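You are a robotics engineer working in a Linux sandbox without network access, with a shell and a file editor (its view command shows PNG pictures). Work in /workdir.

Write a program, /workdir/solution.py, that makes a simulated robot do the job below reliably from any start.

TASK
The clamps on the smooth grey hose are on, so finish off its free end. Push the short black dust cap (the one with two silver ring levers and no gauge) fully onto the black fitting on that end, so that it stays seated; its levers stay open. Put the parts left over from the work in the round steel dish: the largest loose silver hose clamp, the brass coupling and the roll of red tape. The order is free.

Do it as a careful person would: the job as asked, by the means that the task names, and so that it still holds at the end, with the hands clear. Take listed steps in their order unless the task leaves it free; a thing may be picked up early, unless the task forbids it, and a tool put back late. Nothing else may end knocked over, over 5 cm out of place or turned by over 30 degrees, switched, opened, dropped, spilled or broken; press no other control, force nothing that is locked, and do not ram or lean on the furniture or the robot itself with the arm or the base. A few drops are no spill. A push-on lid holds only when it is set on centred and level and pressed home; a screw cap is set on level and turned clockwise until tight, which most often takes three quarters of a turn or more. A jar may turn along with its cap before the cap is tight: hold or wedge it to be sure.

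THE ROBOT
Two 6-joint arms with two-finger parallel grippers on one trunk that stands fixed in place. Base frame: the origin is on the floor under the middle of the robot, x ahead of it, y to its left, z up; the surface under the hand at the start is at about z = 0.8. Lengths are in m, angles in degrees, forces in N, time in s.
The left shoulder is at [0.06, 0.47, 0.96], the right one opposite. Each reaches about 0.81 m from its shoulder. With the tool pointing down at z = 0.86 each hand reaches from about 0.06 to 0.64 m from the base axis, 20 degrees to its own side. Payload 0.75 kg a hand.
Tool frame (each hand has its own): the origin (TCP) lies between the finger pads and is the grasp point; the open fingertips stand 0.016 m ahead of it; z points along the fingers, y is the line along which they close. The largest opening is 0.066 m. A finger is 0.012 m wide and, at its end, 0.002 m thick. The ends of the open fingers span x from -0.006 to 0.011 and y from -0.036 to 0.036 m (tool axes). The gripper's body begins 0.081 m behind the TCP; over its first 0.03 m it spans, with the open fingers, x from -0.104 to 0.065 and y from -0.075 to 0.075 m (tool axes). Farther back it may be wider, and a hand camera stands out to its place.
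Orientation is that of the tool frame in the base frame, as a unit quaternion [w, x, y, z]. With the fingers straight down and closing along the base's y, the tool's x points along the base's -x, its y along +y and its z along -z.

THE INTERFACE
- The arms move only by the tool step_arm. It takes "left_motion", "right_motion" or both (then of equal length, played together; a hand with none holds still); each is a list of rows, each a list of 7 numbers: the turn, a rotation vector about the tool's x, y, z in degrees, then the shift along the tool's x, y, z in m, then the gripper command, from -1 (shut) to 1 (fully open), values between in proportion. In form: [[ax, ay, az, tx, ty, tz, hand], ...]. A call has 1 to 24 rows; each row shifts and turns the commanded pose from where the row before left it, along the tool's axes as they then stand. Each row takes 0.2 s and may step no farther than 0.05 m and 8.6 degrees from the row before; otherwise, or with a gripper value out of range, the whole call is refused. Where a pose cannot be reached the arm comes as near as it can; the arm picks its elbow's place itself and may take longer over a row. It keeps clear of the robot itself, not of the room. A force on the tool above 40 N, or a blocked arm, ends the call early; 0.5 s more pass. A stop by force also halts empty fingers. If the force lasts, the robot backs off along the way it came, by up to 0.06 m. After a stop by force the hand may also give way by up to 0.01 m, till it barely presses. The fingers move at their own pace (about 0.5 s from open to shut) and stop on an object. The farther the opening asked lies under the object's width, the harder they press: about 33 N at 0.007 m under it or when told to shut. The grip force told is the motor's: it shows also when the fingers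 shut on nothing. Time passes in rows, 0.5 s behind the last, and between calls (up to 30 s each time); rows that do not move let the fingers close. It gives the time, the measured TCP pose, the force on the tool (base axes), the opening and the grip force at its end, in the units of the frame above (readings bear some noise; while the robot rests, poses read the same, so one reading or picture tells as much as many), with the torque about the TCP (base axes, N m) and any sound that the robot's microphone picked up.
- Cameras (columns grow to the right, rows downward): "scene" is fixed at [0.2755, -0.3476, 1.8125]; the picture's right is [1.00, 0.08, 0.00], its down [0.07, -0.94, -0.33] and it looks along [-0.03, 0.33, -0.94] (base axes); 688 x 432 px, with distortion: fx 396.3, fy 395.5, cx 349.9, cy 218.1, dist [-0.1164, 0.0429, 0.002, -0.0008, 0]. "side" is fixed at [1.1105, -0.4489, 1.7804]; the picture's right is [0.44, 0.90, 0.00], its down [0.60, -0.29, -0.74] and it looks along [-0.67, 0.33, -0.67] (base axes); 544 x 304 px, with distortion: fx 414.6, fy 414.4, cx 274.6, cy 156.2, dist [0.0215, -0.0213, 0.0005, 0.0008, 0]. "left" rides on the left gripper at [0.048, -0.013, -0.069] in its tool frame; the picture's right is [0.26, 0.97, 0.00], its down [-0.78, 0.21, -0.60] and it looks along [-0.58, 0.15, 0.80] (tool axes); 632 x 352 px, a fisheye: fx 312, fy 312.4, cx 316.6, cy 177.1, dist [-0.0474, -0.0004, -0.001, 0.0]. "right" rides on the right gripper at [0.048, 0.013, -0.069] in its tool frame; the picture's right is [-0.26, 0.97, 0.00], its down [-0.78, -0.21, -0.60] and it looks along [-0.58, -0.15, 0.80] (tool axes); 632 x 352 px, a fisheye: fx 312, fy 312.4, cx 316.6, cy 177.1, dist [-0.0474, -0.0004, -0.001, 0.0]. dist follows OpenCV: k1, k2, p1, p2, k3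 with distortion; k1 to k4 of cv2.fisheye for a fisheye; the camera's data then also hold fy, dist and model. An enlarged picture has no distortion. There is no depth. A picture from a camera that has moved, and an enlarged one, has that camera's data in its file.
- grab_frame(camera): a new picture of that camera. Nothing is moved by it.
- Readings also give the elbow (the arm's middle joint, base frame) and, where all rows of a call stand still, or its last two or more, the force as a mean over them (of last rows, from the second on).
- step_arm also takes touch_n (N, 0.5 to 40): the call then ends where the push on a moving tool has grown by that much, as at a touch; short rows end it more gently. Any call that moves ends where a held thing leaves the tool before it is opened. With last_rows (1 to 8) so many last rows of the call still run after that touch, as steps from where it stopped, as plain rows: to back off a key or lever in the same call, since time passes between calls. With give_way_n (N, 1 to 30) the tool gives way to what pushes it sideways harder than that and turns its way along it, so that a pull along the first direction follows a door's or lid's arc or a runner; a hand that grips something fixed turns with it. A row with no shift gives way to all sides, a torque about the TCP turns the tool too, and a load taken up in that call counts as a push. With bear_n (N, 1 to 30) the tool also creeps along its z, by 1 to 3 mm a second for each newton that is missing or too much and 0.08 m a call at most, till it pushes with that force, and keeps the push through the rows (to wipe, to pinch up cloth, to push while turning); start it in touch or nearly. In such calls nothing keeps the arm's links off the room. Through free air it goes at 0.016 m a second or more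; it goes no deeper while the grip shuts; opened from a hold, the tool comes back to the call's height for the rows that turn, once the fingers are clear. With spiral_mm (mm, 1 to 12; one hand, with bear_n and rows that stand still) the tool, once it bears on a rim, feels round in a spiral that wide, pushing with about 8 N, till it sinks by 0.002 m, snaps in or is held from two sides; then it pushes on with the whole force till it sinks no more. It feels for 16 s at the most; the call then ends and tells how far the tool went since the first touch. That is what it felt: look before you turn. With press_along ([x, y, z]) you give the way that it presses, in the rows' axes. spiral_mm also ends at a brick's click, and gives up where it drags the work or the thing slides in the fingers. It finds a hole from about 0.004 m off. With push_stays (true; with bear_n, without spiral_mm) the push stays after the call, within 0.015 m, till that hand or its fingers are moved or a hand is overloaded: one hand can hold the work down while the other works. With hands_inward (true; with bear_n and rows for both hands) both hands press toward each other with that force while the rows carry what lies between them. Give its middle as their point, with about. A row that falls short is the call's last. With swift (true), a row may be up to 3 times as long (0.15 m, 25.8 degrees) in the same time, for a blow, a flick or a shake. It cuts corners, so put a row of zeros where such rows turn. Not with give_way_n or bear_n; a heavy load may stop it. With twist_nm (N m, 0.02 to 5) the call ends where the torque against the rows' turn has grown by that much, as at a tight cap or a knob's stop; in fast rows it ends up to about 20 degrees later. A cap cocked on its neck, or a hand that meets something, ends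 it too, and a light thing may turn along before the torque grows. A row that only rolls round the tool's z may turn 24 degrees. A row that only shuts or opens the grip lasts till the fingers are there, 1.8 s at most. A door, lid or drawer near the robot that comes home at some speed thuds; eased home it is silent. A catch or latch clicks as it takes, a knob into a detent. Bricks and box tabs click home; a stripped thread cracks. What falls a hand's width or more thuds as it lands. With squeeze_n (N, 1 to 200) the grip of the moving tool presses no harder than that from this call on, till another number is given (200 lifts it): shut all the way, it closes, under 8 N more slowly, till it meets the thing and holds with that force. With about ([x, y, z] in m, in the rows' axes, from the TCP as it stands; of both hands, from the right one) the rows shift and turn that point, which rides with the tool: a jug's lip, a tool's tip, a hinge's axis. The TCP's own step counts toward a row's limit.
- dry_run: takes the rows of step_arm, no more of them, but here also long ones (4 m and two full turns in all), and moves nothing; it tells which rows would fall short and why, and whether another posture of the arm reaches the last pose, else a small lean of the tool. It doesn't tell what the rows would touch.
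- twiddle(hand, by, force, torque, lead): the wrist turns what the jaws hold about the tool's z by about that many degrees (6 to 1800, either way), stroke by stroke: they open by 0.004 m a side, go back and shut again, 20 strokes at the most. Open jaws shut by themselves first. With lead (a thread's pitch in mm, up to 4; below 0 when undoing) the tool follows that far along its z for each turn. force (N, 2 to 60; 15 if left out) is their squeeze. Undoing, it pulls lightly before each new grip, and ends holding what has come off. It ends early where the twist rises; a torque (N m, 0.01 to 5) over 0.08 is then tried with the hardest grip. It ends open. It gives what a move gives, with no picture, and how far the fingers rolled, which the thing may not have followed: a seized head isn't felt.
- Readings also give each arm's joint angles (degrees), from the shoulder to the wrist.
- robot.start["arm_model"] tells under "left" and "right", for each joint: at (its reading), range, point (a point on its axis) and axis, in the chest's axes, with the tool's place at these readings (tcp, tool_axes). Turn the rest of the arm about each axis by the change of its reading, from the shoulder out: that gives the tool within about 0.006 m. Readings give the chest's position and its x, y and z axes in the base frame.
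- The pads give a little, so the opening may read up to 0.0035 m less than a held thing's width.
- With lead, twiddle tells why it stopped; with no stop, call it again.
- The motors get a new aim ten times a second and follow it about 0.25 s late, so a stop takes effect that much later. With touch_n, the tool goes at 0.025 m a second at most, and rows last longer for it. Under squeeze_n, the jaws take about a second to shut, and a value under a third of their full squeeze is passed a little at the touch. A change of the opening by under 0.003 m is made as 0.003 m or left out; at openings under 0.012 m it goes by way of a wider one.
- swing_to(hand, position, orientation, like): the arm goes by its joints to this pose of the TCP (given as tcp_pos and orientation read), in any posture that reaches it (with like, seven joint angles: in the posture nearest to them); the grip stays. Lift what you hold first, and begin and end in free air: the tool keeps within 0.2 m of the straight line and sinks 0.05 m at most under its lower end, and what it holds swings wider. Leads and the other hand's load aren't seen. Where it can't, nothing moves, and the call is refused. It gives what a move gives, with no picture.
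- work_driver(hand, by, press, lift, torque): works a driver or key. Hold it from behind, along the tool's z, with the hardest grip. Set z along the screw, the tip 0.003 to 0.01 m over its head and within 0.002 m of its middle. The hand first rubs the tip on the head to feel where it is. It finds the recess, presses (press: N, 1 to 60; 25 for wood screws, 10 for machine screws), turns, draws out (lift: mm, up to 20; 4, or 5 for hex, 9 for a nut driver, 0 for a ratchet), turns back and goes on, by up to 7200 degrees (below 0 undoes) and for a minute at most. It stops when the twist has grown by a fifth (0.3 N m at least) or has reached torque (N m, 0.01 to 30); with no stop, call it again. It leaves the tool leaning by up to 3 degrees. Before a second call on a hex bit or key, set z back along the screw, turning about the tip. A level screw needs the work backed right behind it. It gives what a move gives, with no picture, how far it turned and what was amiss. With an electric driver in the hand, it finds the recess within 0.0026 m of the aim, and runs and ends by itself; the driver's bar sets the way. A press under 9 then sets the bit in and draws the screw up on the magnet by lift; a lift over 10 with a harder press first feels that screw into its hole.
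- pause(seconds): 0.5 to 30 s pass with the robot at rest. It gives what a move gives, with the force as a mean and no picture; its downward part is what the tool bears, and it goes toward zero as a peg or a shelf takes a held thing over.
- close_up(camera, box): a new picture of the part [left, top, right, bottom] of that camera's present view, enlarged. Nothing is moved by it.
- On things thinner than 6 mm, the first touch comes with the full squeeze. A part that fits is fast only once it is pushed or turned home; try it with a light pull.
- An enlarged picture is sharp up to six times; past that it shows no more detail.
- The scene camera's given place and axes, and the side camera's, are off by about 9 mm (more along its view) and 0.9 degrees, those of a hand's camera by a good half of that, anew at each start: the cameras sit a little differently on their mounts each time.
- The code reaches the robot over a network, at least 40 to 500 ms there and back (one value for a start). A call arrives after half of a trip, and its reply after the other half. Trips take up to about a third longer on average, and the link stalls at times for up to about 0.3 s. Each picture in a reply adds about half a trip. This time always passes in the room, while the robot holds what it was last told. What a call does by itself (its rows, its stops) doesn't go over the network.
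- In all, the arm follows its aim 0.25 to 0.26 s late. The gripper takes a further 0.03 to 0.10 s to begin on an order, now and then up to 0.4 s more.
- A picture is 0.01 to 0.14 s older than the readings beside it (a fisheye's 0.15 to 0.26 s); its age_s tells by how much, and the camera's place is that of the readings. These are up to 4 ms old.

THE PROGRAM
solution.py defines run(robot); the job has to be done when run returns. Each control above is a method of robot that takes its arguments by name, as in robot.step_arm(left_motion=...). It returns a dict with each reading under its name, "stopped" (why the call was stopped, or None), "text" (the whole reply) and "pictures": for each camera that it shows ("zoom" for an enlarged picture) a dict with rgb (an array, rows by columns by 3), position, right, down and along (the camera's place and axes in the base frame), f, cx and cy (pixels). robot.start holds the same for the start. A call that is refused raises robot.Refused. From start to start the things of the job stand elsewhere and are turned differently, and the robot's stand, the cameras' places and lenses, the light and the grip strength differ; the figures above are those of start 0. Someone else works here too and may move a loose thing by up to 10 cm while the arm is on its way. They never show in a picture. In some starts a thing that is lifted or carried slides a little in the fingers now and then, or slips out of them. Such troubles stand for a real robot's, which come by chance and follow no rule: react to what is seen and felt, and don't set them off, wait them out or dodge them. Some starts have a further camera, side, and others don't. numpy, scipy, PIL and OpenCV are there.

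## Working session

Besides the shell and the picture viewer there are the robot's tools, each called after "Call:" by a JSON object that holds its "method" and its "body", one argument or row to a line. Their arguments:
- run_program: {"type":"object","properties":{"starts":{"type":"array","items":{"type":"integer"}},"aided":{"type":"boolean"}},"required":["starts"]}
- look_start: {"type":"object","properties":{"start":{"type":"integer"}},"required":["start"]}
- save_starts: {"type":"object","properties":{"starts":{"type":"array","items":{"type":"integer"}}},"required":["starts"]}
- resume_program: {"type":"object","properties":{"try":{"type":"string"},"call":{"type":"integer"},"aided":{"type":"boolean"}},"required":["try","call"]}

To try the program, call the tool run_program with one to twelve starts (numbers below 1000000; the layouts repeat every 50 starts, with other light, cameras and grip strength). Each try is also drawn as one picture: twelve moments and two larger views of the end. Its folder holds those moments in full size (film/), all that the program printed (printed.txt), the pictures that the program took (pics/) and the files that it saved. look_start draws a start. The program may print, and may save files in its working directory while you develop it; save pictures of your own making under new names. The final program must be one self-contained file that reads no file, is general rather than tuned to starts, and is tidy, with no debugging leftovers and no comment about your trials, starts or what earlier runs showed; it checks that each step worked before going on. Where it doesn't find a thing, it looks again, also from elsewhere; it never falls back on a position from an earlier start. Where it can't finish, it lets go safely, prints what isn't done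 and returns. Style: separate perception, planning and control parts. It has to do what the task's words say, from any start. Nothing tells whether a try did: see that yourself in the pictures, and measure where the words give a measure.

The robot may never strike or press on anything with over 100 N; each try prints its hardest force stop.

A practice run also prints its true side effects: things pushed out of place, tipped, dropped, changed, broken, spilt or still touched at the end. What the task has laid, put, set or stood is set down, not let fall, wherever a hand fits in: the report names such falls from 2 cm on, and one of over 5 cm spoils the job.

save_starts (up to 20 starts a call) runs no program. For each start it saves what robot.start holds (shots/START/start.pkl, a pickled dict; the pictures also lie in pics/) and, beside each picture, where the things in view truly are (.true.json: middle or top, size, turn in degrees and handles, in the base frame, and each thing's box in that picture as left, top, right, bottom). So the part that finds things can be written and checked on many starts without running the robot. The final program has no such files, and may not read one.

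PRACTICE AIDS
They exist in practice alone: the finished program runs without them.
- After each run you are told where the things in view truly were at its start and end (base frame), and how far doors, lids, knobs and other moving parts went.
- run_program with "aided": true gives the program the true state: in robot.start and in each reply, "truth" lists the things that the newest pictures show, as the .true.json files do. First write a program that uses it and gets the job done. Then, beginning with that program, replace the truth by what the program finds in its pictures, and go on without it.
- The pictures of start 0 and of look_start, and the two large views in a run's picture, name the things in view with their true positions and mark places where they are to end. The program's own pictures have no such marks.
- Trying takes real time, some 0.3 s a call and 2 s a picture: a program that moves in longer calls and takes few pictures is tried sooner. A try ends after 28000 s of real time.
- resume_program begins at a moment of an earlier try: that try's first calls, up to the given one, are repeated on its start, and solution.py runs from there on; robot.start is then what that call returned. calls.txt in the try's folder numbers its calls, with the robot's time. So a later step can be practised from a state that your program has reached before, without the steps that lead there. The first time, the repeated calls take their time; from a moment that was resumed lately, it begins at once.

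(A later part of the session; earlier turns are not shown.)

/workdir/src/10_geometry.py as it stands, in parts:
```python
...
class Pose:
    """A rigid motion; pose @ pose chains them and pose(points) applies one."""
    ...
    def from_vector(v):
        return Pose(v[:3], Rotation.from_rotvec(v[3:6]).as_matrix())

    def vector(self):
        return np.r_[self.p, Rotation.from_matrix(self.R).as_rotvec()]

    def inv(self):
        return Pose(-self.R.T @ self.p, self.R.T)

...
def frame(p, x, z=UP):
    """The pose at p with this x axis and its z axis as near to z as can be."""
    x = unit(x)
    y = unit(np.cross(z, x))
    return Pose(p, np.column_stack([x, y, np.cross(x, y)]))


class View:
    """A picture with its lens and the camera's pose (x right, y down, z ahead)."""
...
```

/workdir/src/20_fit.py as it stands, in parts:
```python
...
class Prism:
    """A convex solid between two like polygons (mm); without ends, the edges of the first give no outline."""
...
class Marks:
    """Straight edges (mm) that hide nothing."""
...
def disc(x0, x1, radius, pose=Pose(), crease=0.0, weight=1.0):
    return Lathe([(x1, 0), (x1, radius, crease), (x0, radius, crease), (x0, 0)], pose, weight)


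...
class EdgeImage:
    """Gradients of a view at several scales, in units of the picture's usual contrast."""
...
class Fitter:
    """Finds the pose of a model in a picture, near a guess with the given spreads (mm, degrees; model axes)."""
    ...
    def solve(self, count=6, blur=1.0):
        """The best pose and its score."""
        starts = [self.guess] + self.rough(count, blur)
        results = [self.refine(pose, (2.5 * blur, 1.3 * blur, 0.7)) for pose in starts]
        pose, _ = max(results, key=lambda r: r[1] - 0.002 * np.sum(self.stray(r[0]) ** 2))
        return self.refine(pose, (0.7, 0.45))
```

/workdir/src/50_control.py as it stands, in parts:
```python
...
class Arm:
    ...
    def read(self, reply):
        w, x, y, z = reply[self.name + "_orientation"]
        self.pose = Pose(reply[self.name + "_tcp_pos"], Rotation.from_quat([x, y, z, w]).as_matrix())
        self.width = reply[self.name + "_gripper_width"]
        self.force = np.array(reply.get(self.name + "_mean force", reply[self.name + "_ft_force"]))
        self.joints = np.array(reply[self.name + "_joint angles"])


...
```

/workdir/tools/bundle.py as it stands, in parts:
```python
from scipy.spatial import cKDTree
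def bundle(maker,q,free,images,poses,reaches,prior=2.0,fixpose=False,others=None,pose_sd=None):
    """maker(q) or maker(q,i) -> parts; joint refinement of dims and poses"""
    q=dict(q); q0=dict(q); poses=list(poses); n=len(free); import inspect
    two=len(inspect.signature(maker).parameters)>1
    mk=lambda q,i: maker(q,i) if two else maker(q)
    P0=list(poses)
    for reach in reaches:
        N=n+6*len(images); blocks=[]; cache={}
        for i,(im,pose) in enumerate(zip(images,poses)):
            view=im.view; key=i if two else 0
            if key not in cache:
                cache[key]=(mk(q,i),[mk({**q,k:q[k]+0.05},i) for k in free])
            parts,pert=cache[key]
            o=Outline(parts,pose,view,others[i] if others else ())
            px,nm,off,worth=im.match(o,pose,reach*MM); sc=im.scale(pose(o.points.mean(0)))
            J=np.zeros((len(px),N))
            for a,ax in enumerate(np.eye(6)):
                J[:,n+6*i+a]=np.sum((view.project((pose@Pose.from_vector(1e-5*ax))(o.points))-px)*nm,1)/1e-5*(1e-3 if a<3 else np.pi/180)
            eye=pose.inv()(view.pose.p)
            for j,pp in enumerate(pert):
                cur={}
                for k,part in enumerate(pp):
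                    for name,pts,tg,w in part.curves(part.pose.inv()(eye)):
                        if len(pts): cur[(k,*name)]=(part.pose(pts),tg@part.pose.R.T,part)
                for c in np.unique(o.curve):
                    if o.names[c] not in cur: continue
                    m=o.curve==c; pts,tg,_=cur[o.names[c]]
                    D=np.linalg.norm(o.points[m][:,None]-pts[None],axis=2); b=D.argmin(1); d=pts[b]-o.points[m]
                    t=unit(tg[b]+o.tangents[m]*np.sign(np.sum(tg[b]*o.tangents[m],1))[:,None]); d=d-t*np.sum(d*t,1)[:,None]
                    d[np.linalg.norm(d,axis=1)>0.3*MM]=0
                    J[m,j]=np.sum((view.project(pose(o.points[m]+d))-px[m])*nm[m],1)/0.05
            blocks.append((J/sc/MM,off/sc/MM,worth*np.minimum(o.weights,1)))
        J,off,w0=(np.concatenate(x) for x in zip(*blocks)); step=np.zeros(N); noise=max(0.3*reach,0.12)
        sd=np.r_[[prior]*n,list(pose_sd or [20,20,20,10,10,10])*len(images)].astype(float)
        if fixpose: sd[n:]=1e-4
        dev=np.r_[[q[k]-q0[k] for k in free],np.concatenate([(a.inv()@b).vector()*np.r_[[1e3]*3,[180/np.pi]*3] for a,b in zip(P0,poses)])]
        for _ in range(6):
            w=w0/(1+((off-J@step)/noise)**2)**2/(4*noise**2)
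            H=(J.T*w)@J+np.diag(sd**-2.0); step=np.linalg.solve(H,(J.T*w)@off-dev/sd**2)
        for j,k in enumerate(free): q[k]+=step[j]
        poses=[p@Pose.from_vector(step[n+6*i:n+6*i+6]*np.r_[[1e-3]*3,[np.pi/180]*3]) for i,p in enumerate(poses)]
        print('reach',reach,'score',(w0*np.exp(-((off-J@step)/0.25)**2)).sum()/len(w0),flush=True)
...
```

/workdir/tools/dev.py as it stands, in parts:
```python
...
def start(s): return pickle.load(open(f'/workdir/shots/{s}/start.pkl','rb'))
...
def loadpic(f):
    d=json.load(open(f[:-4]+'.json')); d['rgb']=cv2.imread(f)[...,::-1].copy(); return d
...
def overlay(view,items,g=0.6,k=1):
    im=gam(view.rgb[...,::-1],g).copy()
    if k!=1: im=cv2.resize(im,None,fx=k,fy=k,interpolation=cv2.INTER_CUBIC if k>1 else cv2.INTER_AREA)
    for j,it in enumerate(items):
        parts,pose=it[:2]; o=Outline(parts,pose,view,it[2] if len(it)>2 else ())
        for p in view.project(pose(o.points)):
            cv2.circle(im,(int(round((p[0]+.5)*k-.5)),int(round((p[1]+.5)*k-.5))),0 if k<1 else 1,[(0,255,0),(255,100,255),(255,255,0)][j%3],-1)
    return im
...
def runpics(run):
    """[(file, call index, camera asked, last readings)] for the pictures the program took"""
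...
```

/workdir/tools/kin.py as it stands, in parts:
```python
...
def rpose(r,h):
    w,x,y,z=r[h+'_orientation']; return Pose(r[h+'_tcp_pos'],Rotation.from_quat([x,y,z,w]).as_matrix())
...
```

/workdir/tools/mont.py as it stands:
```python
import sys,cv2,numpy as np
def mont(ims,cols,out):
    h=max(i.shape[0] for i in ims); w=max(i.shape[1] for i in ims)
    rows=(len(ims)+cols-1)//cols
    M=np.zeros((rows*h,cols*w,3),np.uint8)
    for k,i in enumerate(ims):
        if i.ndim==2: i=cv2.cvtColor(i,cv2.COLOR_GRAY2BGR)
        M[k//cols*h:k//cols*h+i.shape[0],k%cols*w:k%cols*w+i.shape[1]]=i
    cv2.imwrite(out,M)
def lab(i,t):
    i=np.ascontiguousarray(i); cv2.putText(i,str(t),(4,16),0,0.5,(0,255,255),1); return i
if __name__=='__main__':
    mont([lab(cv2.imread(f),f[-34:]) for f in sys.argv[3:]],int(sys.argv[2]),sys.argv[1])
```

View /workdir/v/a.png

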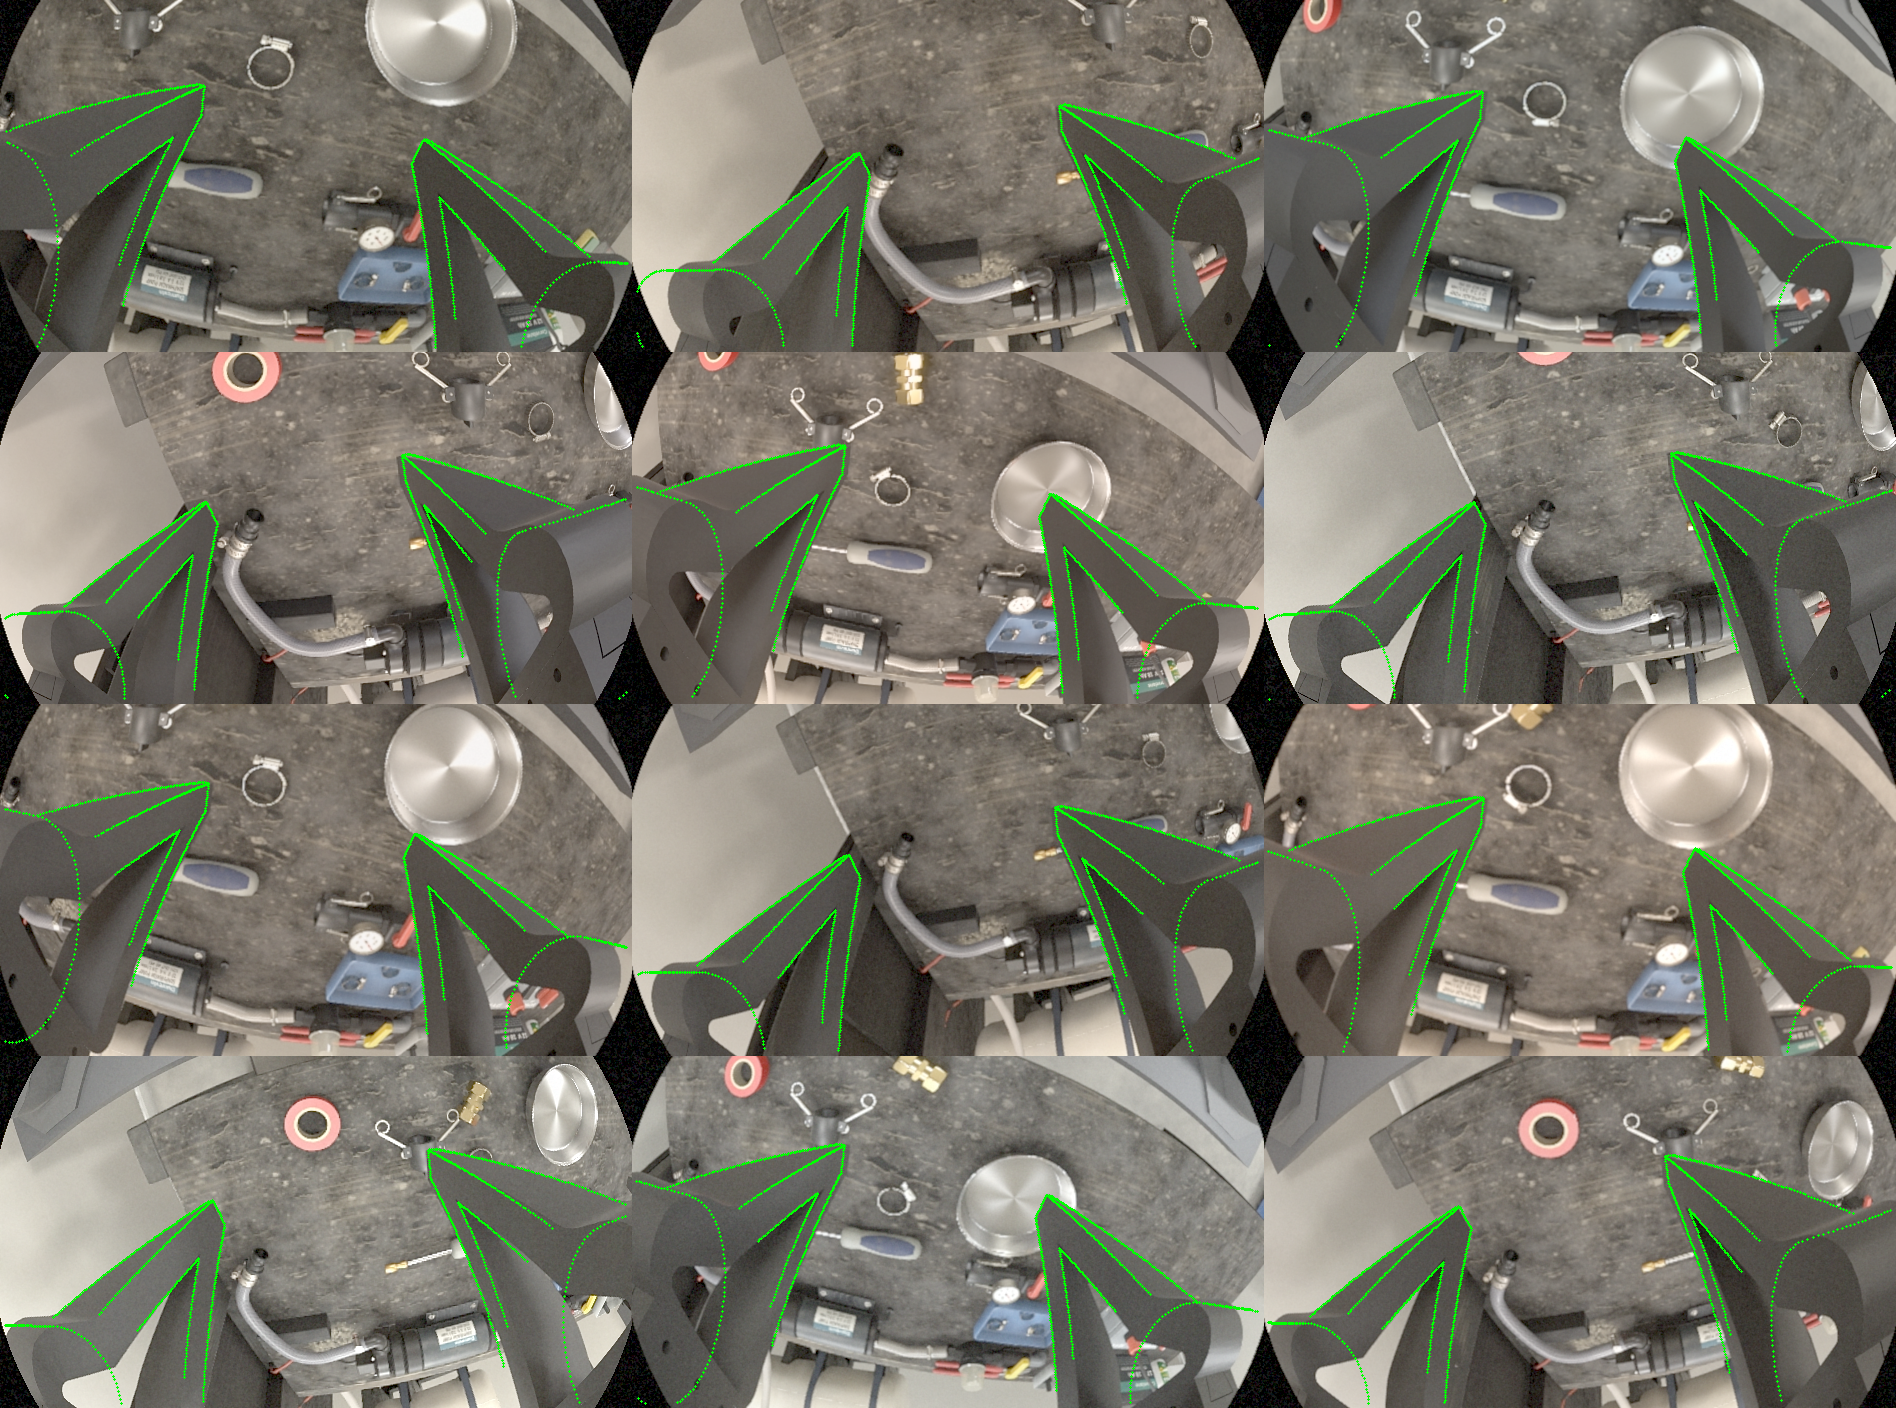

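```bash
cd /workdir; cat >> exp/models0.py <<'E'
def finger_parts(q,w):
    parts=[]
    for s,k in ((1,'p'),(-1,'m')):
        at=Pose([(q['o']*s)*MM,s*w/2,0])
        tip=[(q['a0'],0,q['z']),(q['a1'],0,q['z']),(q['a1'],s*q['t'],q['z']),(q['a0'],s*q['t'],q['z'])]
        base=[(q['A0'],0,-42),(q['A1'],0,-42),(q['A1'],s*q['T'],-42),(q['A0'],s*q['T'],-42)]
        parts.append(Prism(base,tip,at,crease=0.3,ends=False))
        parts.append(Marks([((q['hx'],0,q['h']),(H,0,-38)) for H in (q['H0'],q['H1'])],at))
        parts.append(disc(0,q['bt'],q['br'],Pose([0,s*w/2,0])@frame(np.array([q['bx'],0,q['bz']])*MM,(0,s,0)),weight=q.get('bw',0.0)))
    return parts
FINQ=dict(o=0,a0=-4.7,a1=4.7,z=15,t=2,A0=-17.5,A1=17.5,T=18,h=-7,hx=0,H0=-8.5,H1=8.5,bx=16,bz=-59,br=12,bt=25)
E
cat > /tmp/a.py <<'E'
exec(open('/workdir/tools/dev.py').read()); exec(open('/workdir/tools/bundle.py').read()); exec(open('/workdir/exp/models0.py').read())
ims=[];ws=[];ps=[]
for s in range(0,40):
    S=start(s)
    for h in ('left','right'):
        v=View(S['pictures'][h]); v.pose=rpose(S,h).inv()@v.pose; ims.append(EdgeImage(v)); ws.append(S[h+'_gripper_width'])
q=dict(FINQ); free='o a0 a1 z t A0 A1 T h hx H0 H1'.split()
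import types
for rnd in range(3):
    res=[Fitter(finger_parts(q,w),im,Pose(),(4,3,4,0.5,0.5,0.5)).solve(4) for im,w in zip(ims,ws)]
    ps=[r[0] for r in res]; print('scores',np.sort([r[1] for r in res])[[0,2,5,10,40]])
    q,ps=bundle(lambda q:finger_parts(q,0.066),q,free,ims,ps,[1.0,0.7,0.5],prior=3,pose_sd=[4,4,4,2,2,2])
    V=np.array([p.vector() for p in ps])*np.r_[[1e3]*3,[57.3]*3]; print('mean',V.mean(0),'sd',V.std(0),'L',V[0::2].mean(0),'R',V[1::2].mean(0))
    m=np.median(V,0)/np.r_[[1e3]*3,[57.3]*3]
    # move the mean x, z and pitch into the model
    def mv(x,z): p=Pose.from_vector(m*[1,0,1,0,1,0])(np.array([x,0,z])*MM)/MM; return p[0],p[2]
    q['a0'],z0=mv(q['a0'],q['z']); q['a1'],z1=mv(q['a1'],q['z']); q['z']=(z0+z1)/2
    q['hx'],q['h']=mv(q['hx'],q['h'])
    for k,z in (('A0',-42),('A1',-42),('H0',-38),('H1',-38)): q[k]=mv(q[k],z)[0]
    print({k:round(float(v),2) for k,v in q.items()})
C=np.array([(p.inv()@im.view.pose).p for p,im in zip(ps,ims)])*1000; G=np.array([im.view.pose.p for im in ims])*1000
print('true cam',C[0::2].mean(0),C[0::2].std(0),C[1::2].mean(0),C[1::2].std(0)); print('given',G[0::2].mean(0),G[0::2].std(0),G[1::2].mean(0),G[1::2].std(0))
pickle.dump(q,open('exp/fin.pkl','wb'))
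E
time python3 /tmp/a.py
```

```text
scores [0.2392 0.2481 0.2796 0.3001 0.3575]
reach 1.0 score 0.391415263139106
reach 0.7 score 0.4074467016392576
reach 0.5 score 0.4050023998948651
o=-0.04(0.02) a0=-6.10(0.42) a1=3.89(0.42) z=17.00(0.44) t=1.74(0.08) A0=-17.00(0.45) A1=17.72(0.46) T=17.72(0.13) h=-4.08(0.44) hx=-0.32(0.41) H0=-7.25(0.45) H1=8.36(0.45)
mean [ 2.8977 -0.8562  0.2368  0.1433 -0.8289  0.0231] sd [4.1293 2.9523 4.6426 1.621  0.5487 0.8172] L [ 3.5925 -1.8579  0.4862 -1.4106 -0.7926 -0.6946] R [ 2.2029  0.1455 -0.0126  1.6972 -0.8652  0.7409]
{'o': -0.04, 'a0': -3.07, 'a1': 6.92, 'z': 16.99, 't': 1.74, 'A0': -13.17, 'A1': 21.55, 'T': 17.72, 'h': -4.07, 'hx': 2.99, 'H0': -3.48, 'H1': 12.13, 'bx': 16.0, 'bz': -59.0, 'br': 12.0, 'bt': 25.0}
scores [0.2096 0.3275 0.3617 0.3904 0.4731]
reach 1.0 score 0.40406444467660246
reach 0.7 score 0.4046974880963342
reach 0.5 score 0.4042856812505009
o=-0.04(0.02) a0=-3.13(0.42) a1=6.86(0.42) z=17.07(0.44) t=1.76(0.08) A0=-13.22(0.45) A1=21.55(0.46) T=17.81(0.14) h=-4.00(0.44) hx=2.92(0.42) H0=-3.56(0.45) H1=12.10(0.46)
mean [-0.2896 -0.8577  0.1543  0.1441 -0.0661  0.0288] sd [4.1304 2.9474 4.6439 1.6326 0.5496 0.8379] L [ 0.4059 -1.8219  0.4036 -1.42   -0.0303 -0.7089] R [-0.9852  0.1065 -0.0949  1.7082 -0.1019  0.7665]
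{'o': -0.04, 'a0': -3.06, 'a1': 6.93, 'z': 16.98, 't': 1.76, 'A0': -13.13, 'A1': 21.63, 'T': 17.81, 'h': -4.09, 'hx': 3.0, 'H0': -3.48, 'H1': 12.19, 'bx': 16.0, 'bz': -59.0, 'br': 12.0, 'bt': 25.0}
scores [0.2156 0.3256 0.3601 0.391  0.4683]
reach 1.0 score 0.40419652687507646
reach 0.7 score 0.4044280196964838
reach 0.5 score 0.4043535927670111
o=-0.04(0.02) a0=-3.12(0.42) a1=6.87(0.42) z=17.16(0.44) t=1.76(0.08) A0=-13.15(0.45) A1=21.65(0.46) T=17.84(0.14) h=-3.90(0.44) hx=2.96(0.41) H0=-3.50(0.44) H1=12.21(0.45)
mean [-0.3179 -0.857   0.0622  0.145   0.0019  0.0319] sd [4.129  2.9479 4.6421 1.6302 0.549  0.8373] L [ 0.3768 -1.8227  0.3124 -1.4165  0.0372 -0.705 ] R [-1.0126  0.1086 -0.188   1.7065 -0.0334  0.7688]
{'o': -0.04, 'a0': -3.06, 'a1': 6.93, 'z': 16.97, 't': 1.76, 'A0': -13.14, 'A1': 21.67, 'T': 17.84, 'h': -4.1, 'hx': 3.0, 'H0': -3.49, 'H1': 12.22, 'bx': 16.0, 'bz': -59.0, 'br': 12.0, 'bt': 25.0}
true cam [ 46.7098  -9.1183 -69.0582] [3.2247 2.2214 4.4294] [ 47.3818   8.7829 -69.1591] [3.759  2.1622 4.7753]
given [ 46.9144 -13.2233 -68.4806] [0.1269 0.1499 0.1389] [ 46.281   11.581  -68.9707] [0.4192 0.1762 0.5337]
real	2m42.657s
user	2m58.259s
sys	0m9.453s
```

```bash
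cd /workdir; cat >> exp/models0.py <<'E'
def finger_parts(q,w):
    parts=[]
    for s in (1,-1):
        at=Pose([0,s*w/2,0]); Y=lambda z:s*(q['y']+(q['Y']-q['y'])*(17-z)/59)
        tip=[(q['a0'],Y(17),q['z']),(q['a1'],Y(17),q['z']),(q['a1'],Y(17)+s*q['t'],q['z']),(q['a0'],Y(17)+s*q['t'],q['z'])]
        base=[(q['A0'],Y(-42),-42),(q['A1'],Y(-42),-42),(q['A1'],s*q['T'],-42),(q['A0'],s*q['T'],-42)]
        parts.append(Prism(base,tip,at,crease=0.3,ends=False))
        parts.append(Marks([((q['hx'],Y(q['h']),q['h']),(H,Y(-38),-38)) for H in (q['H0'],q['H1'])],at))
        parts.append(disc(q['Y'],q['bt'],q['br'],Pose([0,s*w/2,0])@frame(np.array([q['bx'],0,q['bz']])*MM,(0,s,0)),weight=q.get('bw',0.0)))
    return parts
E
cat > /tmp/a.py <<'E'
exec(open('/workdir/tools/dev.py').read()); exec(open('/workdir/tools/bundle.py').read()); exec(open('/workdir/exp/models0.py').read())
ims=[];ws=[];ps=[]
for s in range(0,40):
    S=start(s)
    for h in ('left','right'):
        v=View(S['pictures'][h]); v.pose=rpose(S,h).inv()@v.pose; ims.append(EdgeImage(v)); ws.append(S[h+'_gripper_width'])
q=pickle.load(open('exp/fin.pkl','rb')); q.update(y=0,Y=0,bx=20); free='y Y a0 a1 z t A0 A1 T h hx H0 H1'.split()
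res=[Fitter(finger_parts(q,w),im,Pose(),(4,3,4,0.5,0.5,0.5)).solve(4) for im,w in zip(ims,ws)]
ps=[r[0] for r in res]
import inspect
src=open('/workdir/tools/bundle.py').read().replace('P0=list(poses)','P0=[Pose() for p in poses]'); exec(src)
q,ps=bundle(lambda q:finger_parts(q,0.066),q,free,ims,ps,[1.0,1.0,0.7,0.7,0.5,0.5],prior=5,pose_sd=[4,3,4,.5,.5,.5])
V=np.array([p.vector() for p in ps])*np.r_[[1e3]*3,[57.3]*3]; print('mean',V.mean(0),'sd',V.std(0),'L',V[0::2].mean(0),'R',V[1::2].mean(0))
C=np.array([(p.inv()@im.view.pose).p for p,im in zip(ps,ims)])*1000; G=np.array([im.view.pose.p for im in ims])*1000
print('true cam',C[0::2].mean(0),C[0::2].std(0),C[1::2].mean(0),C[1::2].std(0))
pickle.dump(q,open('exp/fin2.pkl','wb'))
PP={int(os.path.basename(p[0])[:3]):p for p in runpics('runs/005_start3')}; out=[]
for n in (31,37,42,32,38,43):
    f,i,h,r=PP[n]; v=View(loadpic(f)); v.pose=rpose(r,h).inv()@v.pose; w=r[h+'_gripper_width']
    p,sc=Fitter(finger_parts(q,w),EdgeImage(v),Pose(),(4,3,4,0.5,0.5,0.5)).solve(6); print(h,w,p.p*1000,np.degrees(p.vector()[3:]),sc)
    out.append(overlay(v,[(finger_parts(dict(q,bw=1),w),p)],g=0.5))
mont(out,3,'v/a.png')
E
time python3 /tmp/a.py
```

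```text
reach 1.0 score 0.4177006321312155
reach 1.0 score 0.3933894968825408
reach 0.7 score 0.39890358565686423
reach 0.7 score 0.397681036506758
reach 0.5 score 0.3984127139028969
reach 0.5 score 0.3991646999459665
y=-4.15(0.60) Y=0.36(0.74) a0=2.86(0.96) a1=11.54(0.81) z=6.38(1.59) t=1.74(0.09) A0=-14.04(1.47) A1=21.27(0.58) T=18.17(1.30) h=-7.51(1.84) hx=5.39(0.89) H0=-3.92(1.27) H1=11.96(0.70)
mean [ 0.089  -0.8729 -0.1472  0.1038 -0.0046  0.0552] sd [3.7674 3.0862 4.3179 0.2877 0.2672 0.3237] L [ 0.7604 -2.5685  0.056  -0.0095 -0.0109  0.0332] R [-0.5824  0.8227 -0.3504  0.2172  0.0017  0.0773]
true cam [ 46.1335 -10.6716 -68.5522] [3.2761 2.5666 4.0779] [ 46.8784  10.4453 -68.6641] [3.8587 2.5008 4.2779]
right 0.066 [-1.7391  0.574  -2.0054] [ 0.1511 -0.5162  0.3242] 0.5402489213975976
right 0.045 [ 1.1305  1.5543 -7.8896] [ 0.1925 -0.5251  0.2447] 0.4534667466239229
right 0.025 [-2.138   3.1513 -0.7275] [ 0.3259 -0.3625  0.0922] 0.2815456618138586
left 0.066 [ 4.4473 -4.6714  1.7864] [-0.2069  0.1112  0.4914] 0.3976319581633921
left 0.045 [ 6.932  -5.3764 -4.747 ] [-0.2325  0.0094  0.4537] 0.34072253778022654
left 0.025 [ 4.173  -2.3065  1.4509] [-0.0267  0.1374  0.0578] 0.25076049713357806
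real	1m16.319s
user	1m22.610s
sys	0m4.684s
```

View /workdir/v/a.png

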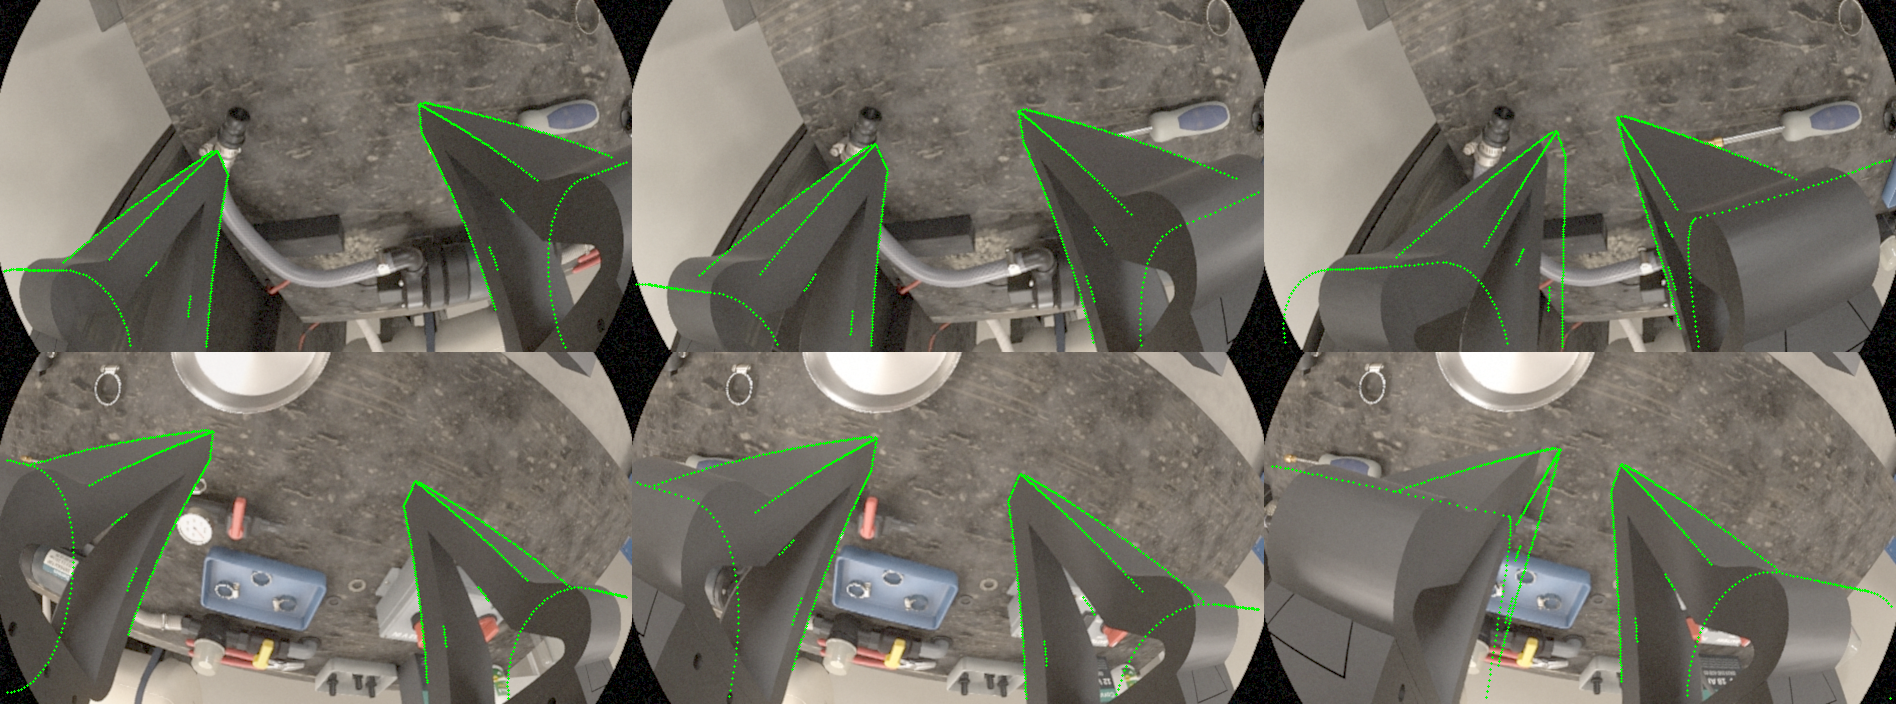

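```bash
cd /workdir; sed -i "s/Y=lambda z:s\*(q\['y'\]+(q\['Y'\]-q\['y'\])\*(17-z)\/59)/Y=lambda z:s*(q['y']+(q['Y']-q['y'])*(q['z']-z)\/(q['z']+42))/; s/Y(17)/Y(q['z'])/g" exp/models0.py
python3 - <<'E'
s=open('/workdir/tools/bundle.py').read()
s=s.replace("others=None,pose_sd=None):","others=None,pose_sd=None,group=None,P0=None,keys=None):")
s=s.replace("P0=list(poses)","P0=P0 or list(poses); group=group or list(range(len(images)))")
s=s.replace("N=n+6*len(images)","N=n+6*len(poses)")
s=s.replace("for i,(im,pose) in enumerate(zip(images,poses)):\n            view=im.view; key=i if two else 0","for i,im in enumerate(images):\n            view=im.view; key=(keys[i] if keys else i) if two else 0; pose=poses[group[i]]")
s=s.replace("J[:,n+6*i+a]","J[:,n+6*group[i]+a]").replace("[20,20,20,10,10,10])*len(images)","[20,20,20,10,10,10])*len(poses)")
open('/workdir/tools/bundle.py','w').write(s)
E
cat > /tmp/a.py <<'E'
exec(open('/workdir/tools/dev.py').read()); exec(open('/workdir/tools/bundle.py').read()); exec(open('/workdir/exp/models0.py').read())
ims=[];ws=[];ps=[]
for s in range(0,40):
    S=start(s)
    for h in ('left','right'):
        v=View(S['pictures'][h]); v.pose=rpose(S,h).inv()@v.pose; ims.append(EdgeImage(v)); ws.append(0.066)
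q=pickle.load(open('exp/fin.pkl','rb')); q.update(y=0,Y=0,bx=20); free='y Y a0 a1 z t A0 A1 T h hx H0 H1'.split()
res=[Fitter(finger_parts(q,w),im,Pose(),(4,3,4,0.5,0.5,0.5)).solve(4) for im,w in zip(ims,ws)]
ps=[r[0] for r in res]; group=list(range(80))
PP={int(os.path.basename(p[0])[:3]):p for p in runpics('runs/005_start3')}; out=[]
for n in (31,37,42,32,38,43):
    f,i,h,r=PP[n]; v=View(loadpic(f)); v.pose=rpose(r,h).inv()@v.pose; ims.append(EdgeImage(v)); ws.append(r[h+'_gripper_width']); group.append(6+(h=='right'))
q,ps=bundle(lambda q,i:finger_parts(q,ws[i]),q,free,ims,ps,[2,1.5,1.0,1.0,0.7,0.7,0.5,0.5],prior=5,pose_sd=[4,3,4,.5,.5,.5],group=group,P0=[Pose()]*80,keys=ws)
V=np.array([p.vector() for p in ps])*np.r_[[1e3]*3,[57.3]*3]; print('mean',V.mean(0),'sd',V.std(0),'L',V[0::2].mean(0),'R',V[1::2].mean(0))
pickle.dump(q,open('exp/fin2.pkl','wb'))
for im,w in zip(ims[80:],ws[80:]):
    v=im.view
    p,sc=Fitter(finger_parts(q,w),im,Pose(),(4,3,4,0.5,0.5,0.5)).solve(6); print(w,p.p*1000,np.degrees(p.vector()[3:]),sc)
    out.append(overlay(v,[(finger_parts(dict(q,bw=1),w),p)],g=0.5))
mont(out,3,'v/a.png')
E
time python3 /tmp/a.py
```

```text
reach 2 score 0.3945547875865086
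reach 1.5 score 0.40286203908904783
reach 1.0 score 0.40682462582456236
reach 1.0 score 0.40746797156988684
reach 0.7 score 0.40887866729522315
reach 0.7 score 0.4093746493158981
reach 0.5 score 0.4097291434128446
reach 0.5 score 0.4100732938096894
y=0.04(0.05) Y=5.36(0.07) a0=-3.17(0.44) a1=6.77(0.44) z=17.04(0.46) t=2.02(0.08) A0=-23.44(0.48) A1=18.73(0.45) T=26.84(0.23) h=-1.00(0.45) hx=0.79(0.44) H0=-12.05(0.47) H1=8.27(0.45)
mean [-0.2237 -0.8537  0.0828  0.1124 -0.0156  0.0602] sd [4.2845 2.9411 4.9051 0.3622 0.2807 0.3466] L [ 0.4979 -1.0729  0.3065 -0.1078 -0.0191 -0.03  ] R [-0.9453 -0.6345 -0.1408  0.3326 -0.0121  0.1504]
0.066 [-2.2031 -0.8681 -1.9135] [ 0.2366 -0.5479  0.3713] 0.4966703786745221
0.045 [-2.1583 -0.5983 -1.7877] [ 0.3923 -0.6677  0.4733] 0.5104699281972379
0.025 [-1.6234 -0.7701 -2.7088] [ 0.3622 -0.8093  0.5618] 0.4734627553981229
0.066 [ 4.6699 -3.4299  2.2771] [-0.2921  0.1585  0.5032] 0.42082987966408797
0.045 [ 4.6783 -3.5831  2.1607] [-0.3235 -0.067   0.3954] 0.4493966876761365
0.025 [ 4.7496 -3.8574  1.1352] [-0.2876 -0.3658 -0.0133] 0.41165599616126997
real	1m44.640s
user	1m58.395s
sys	0m6.804s
```

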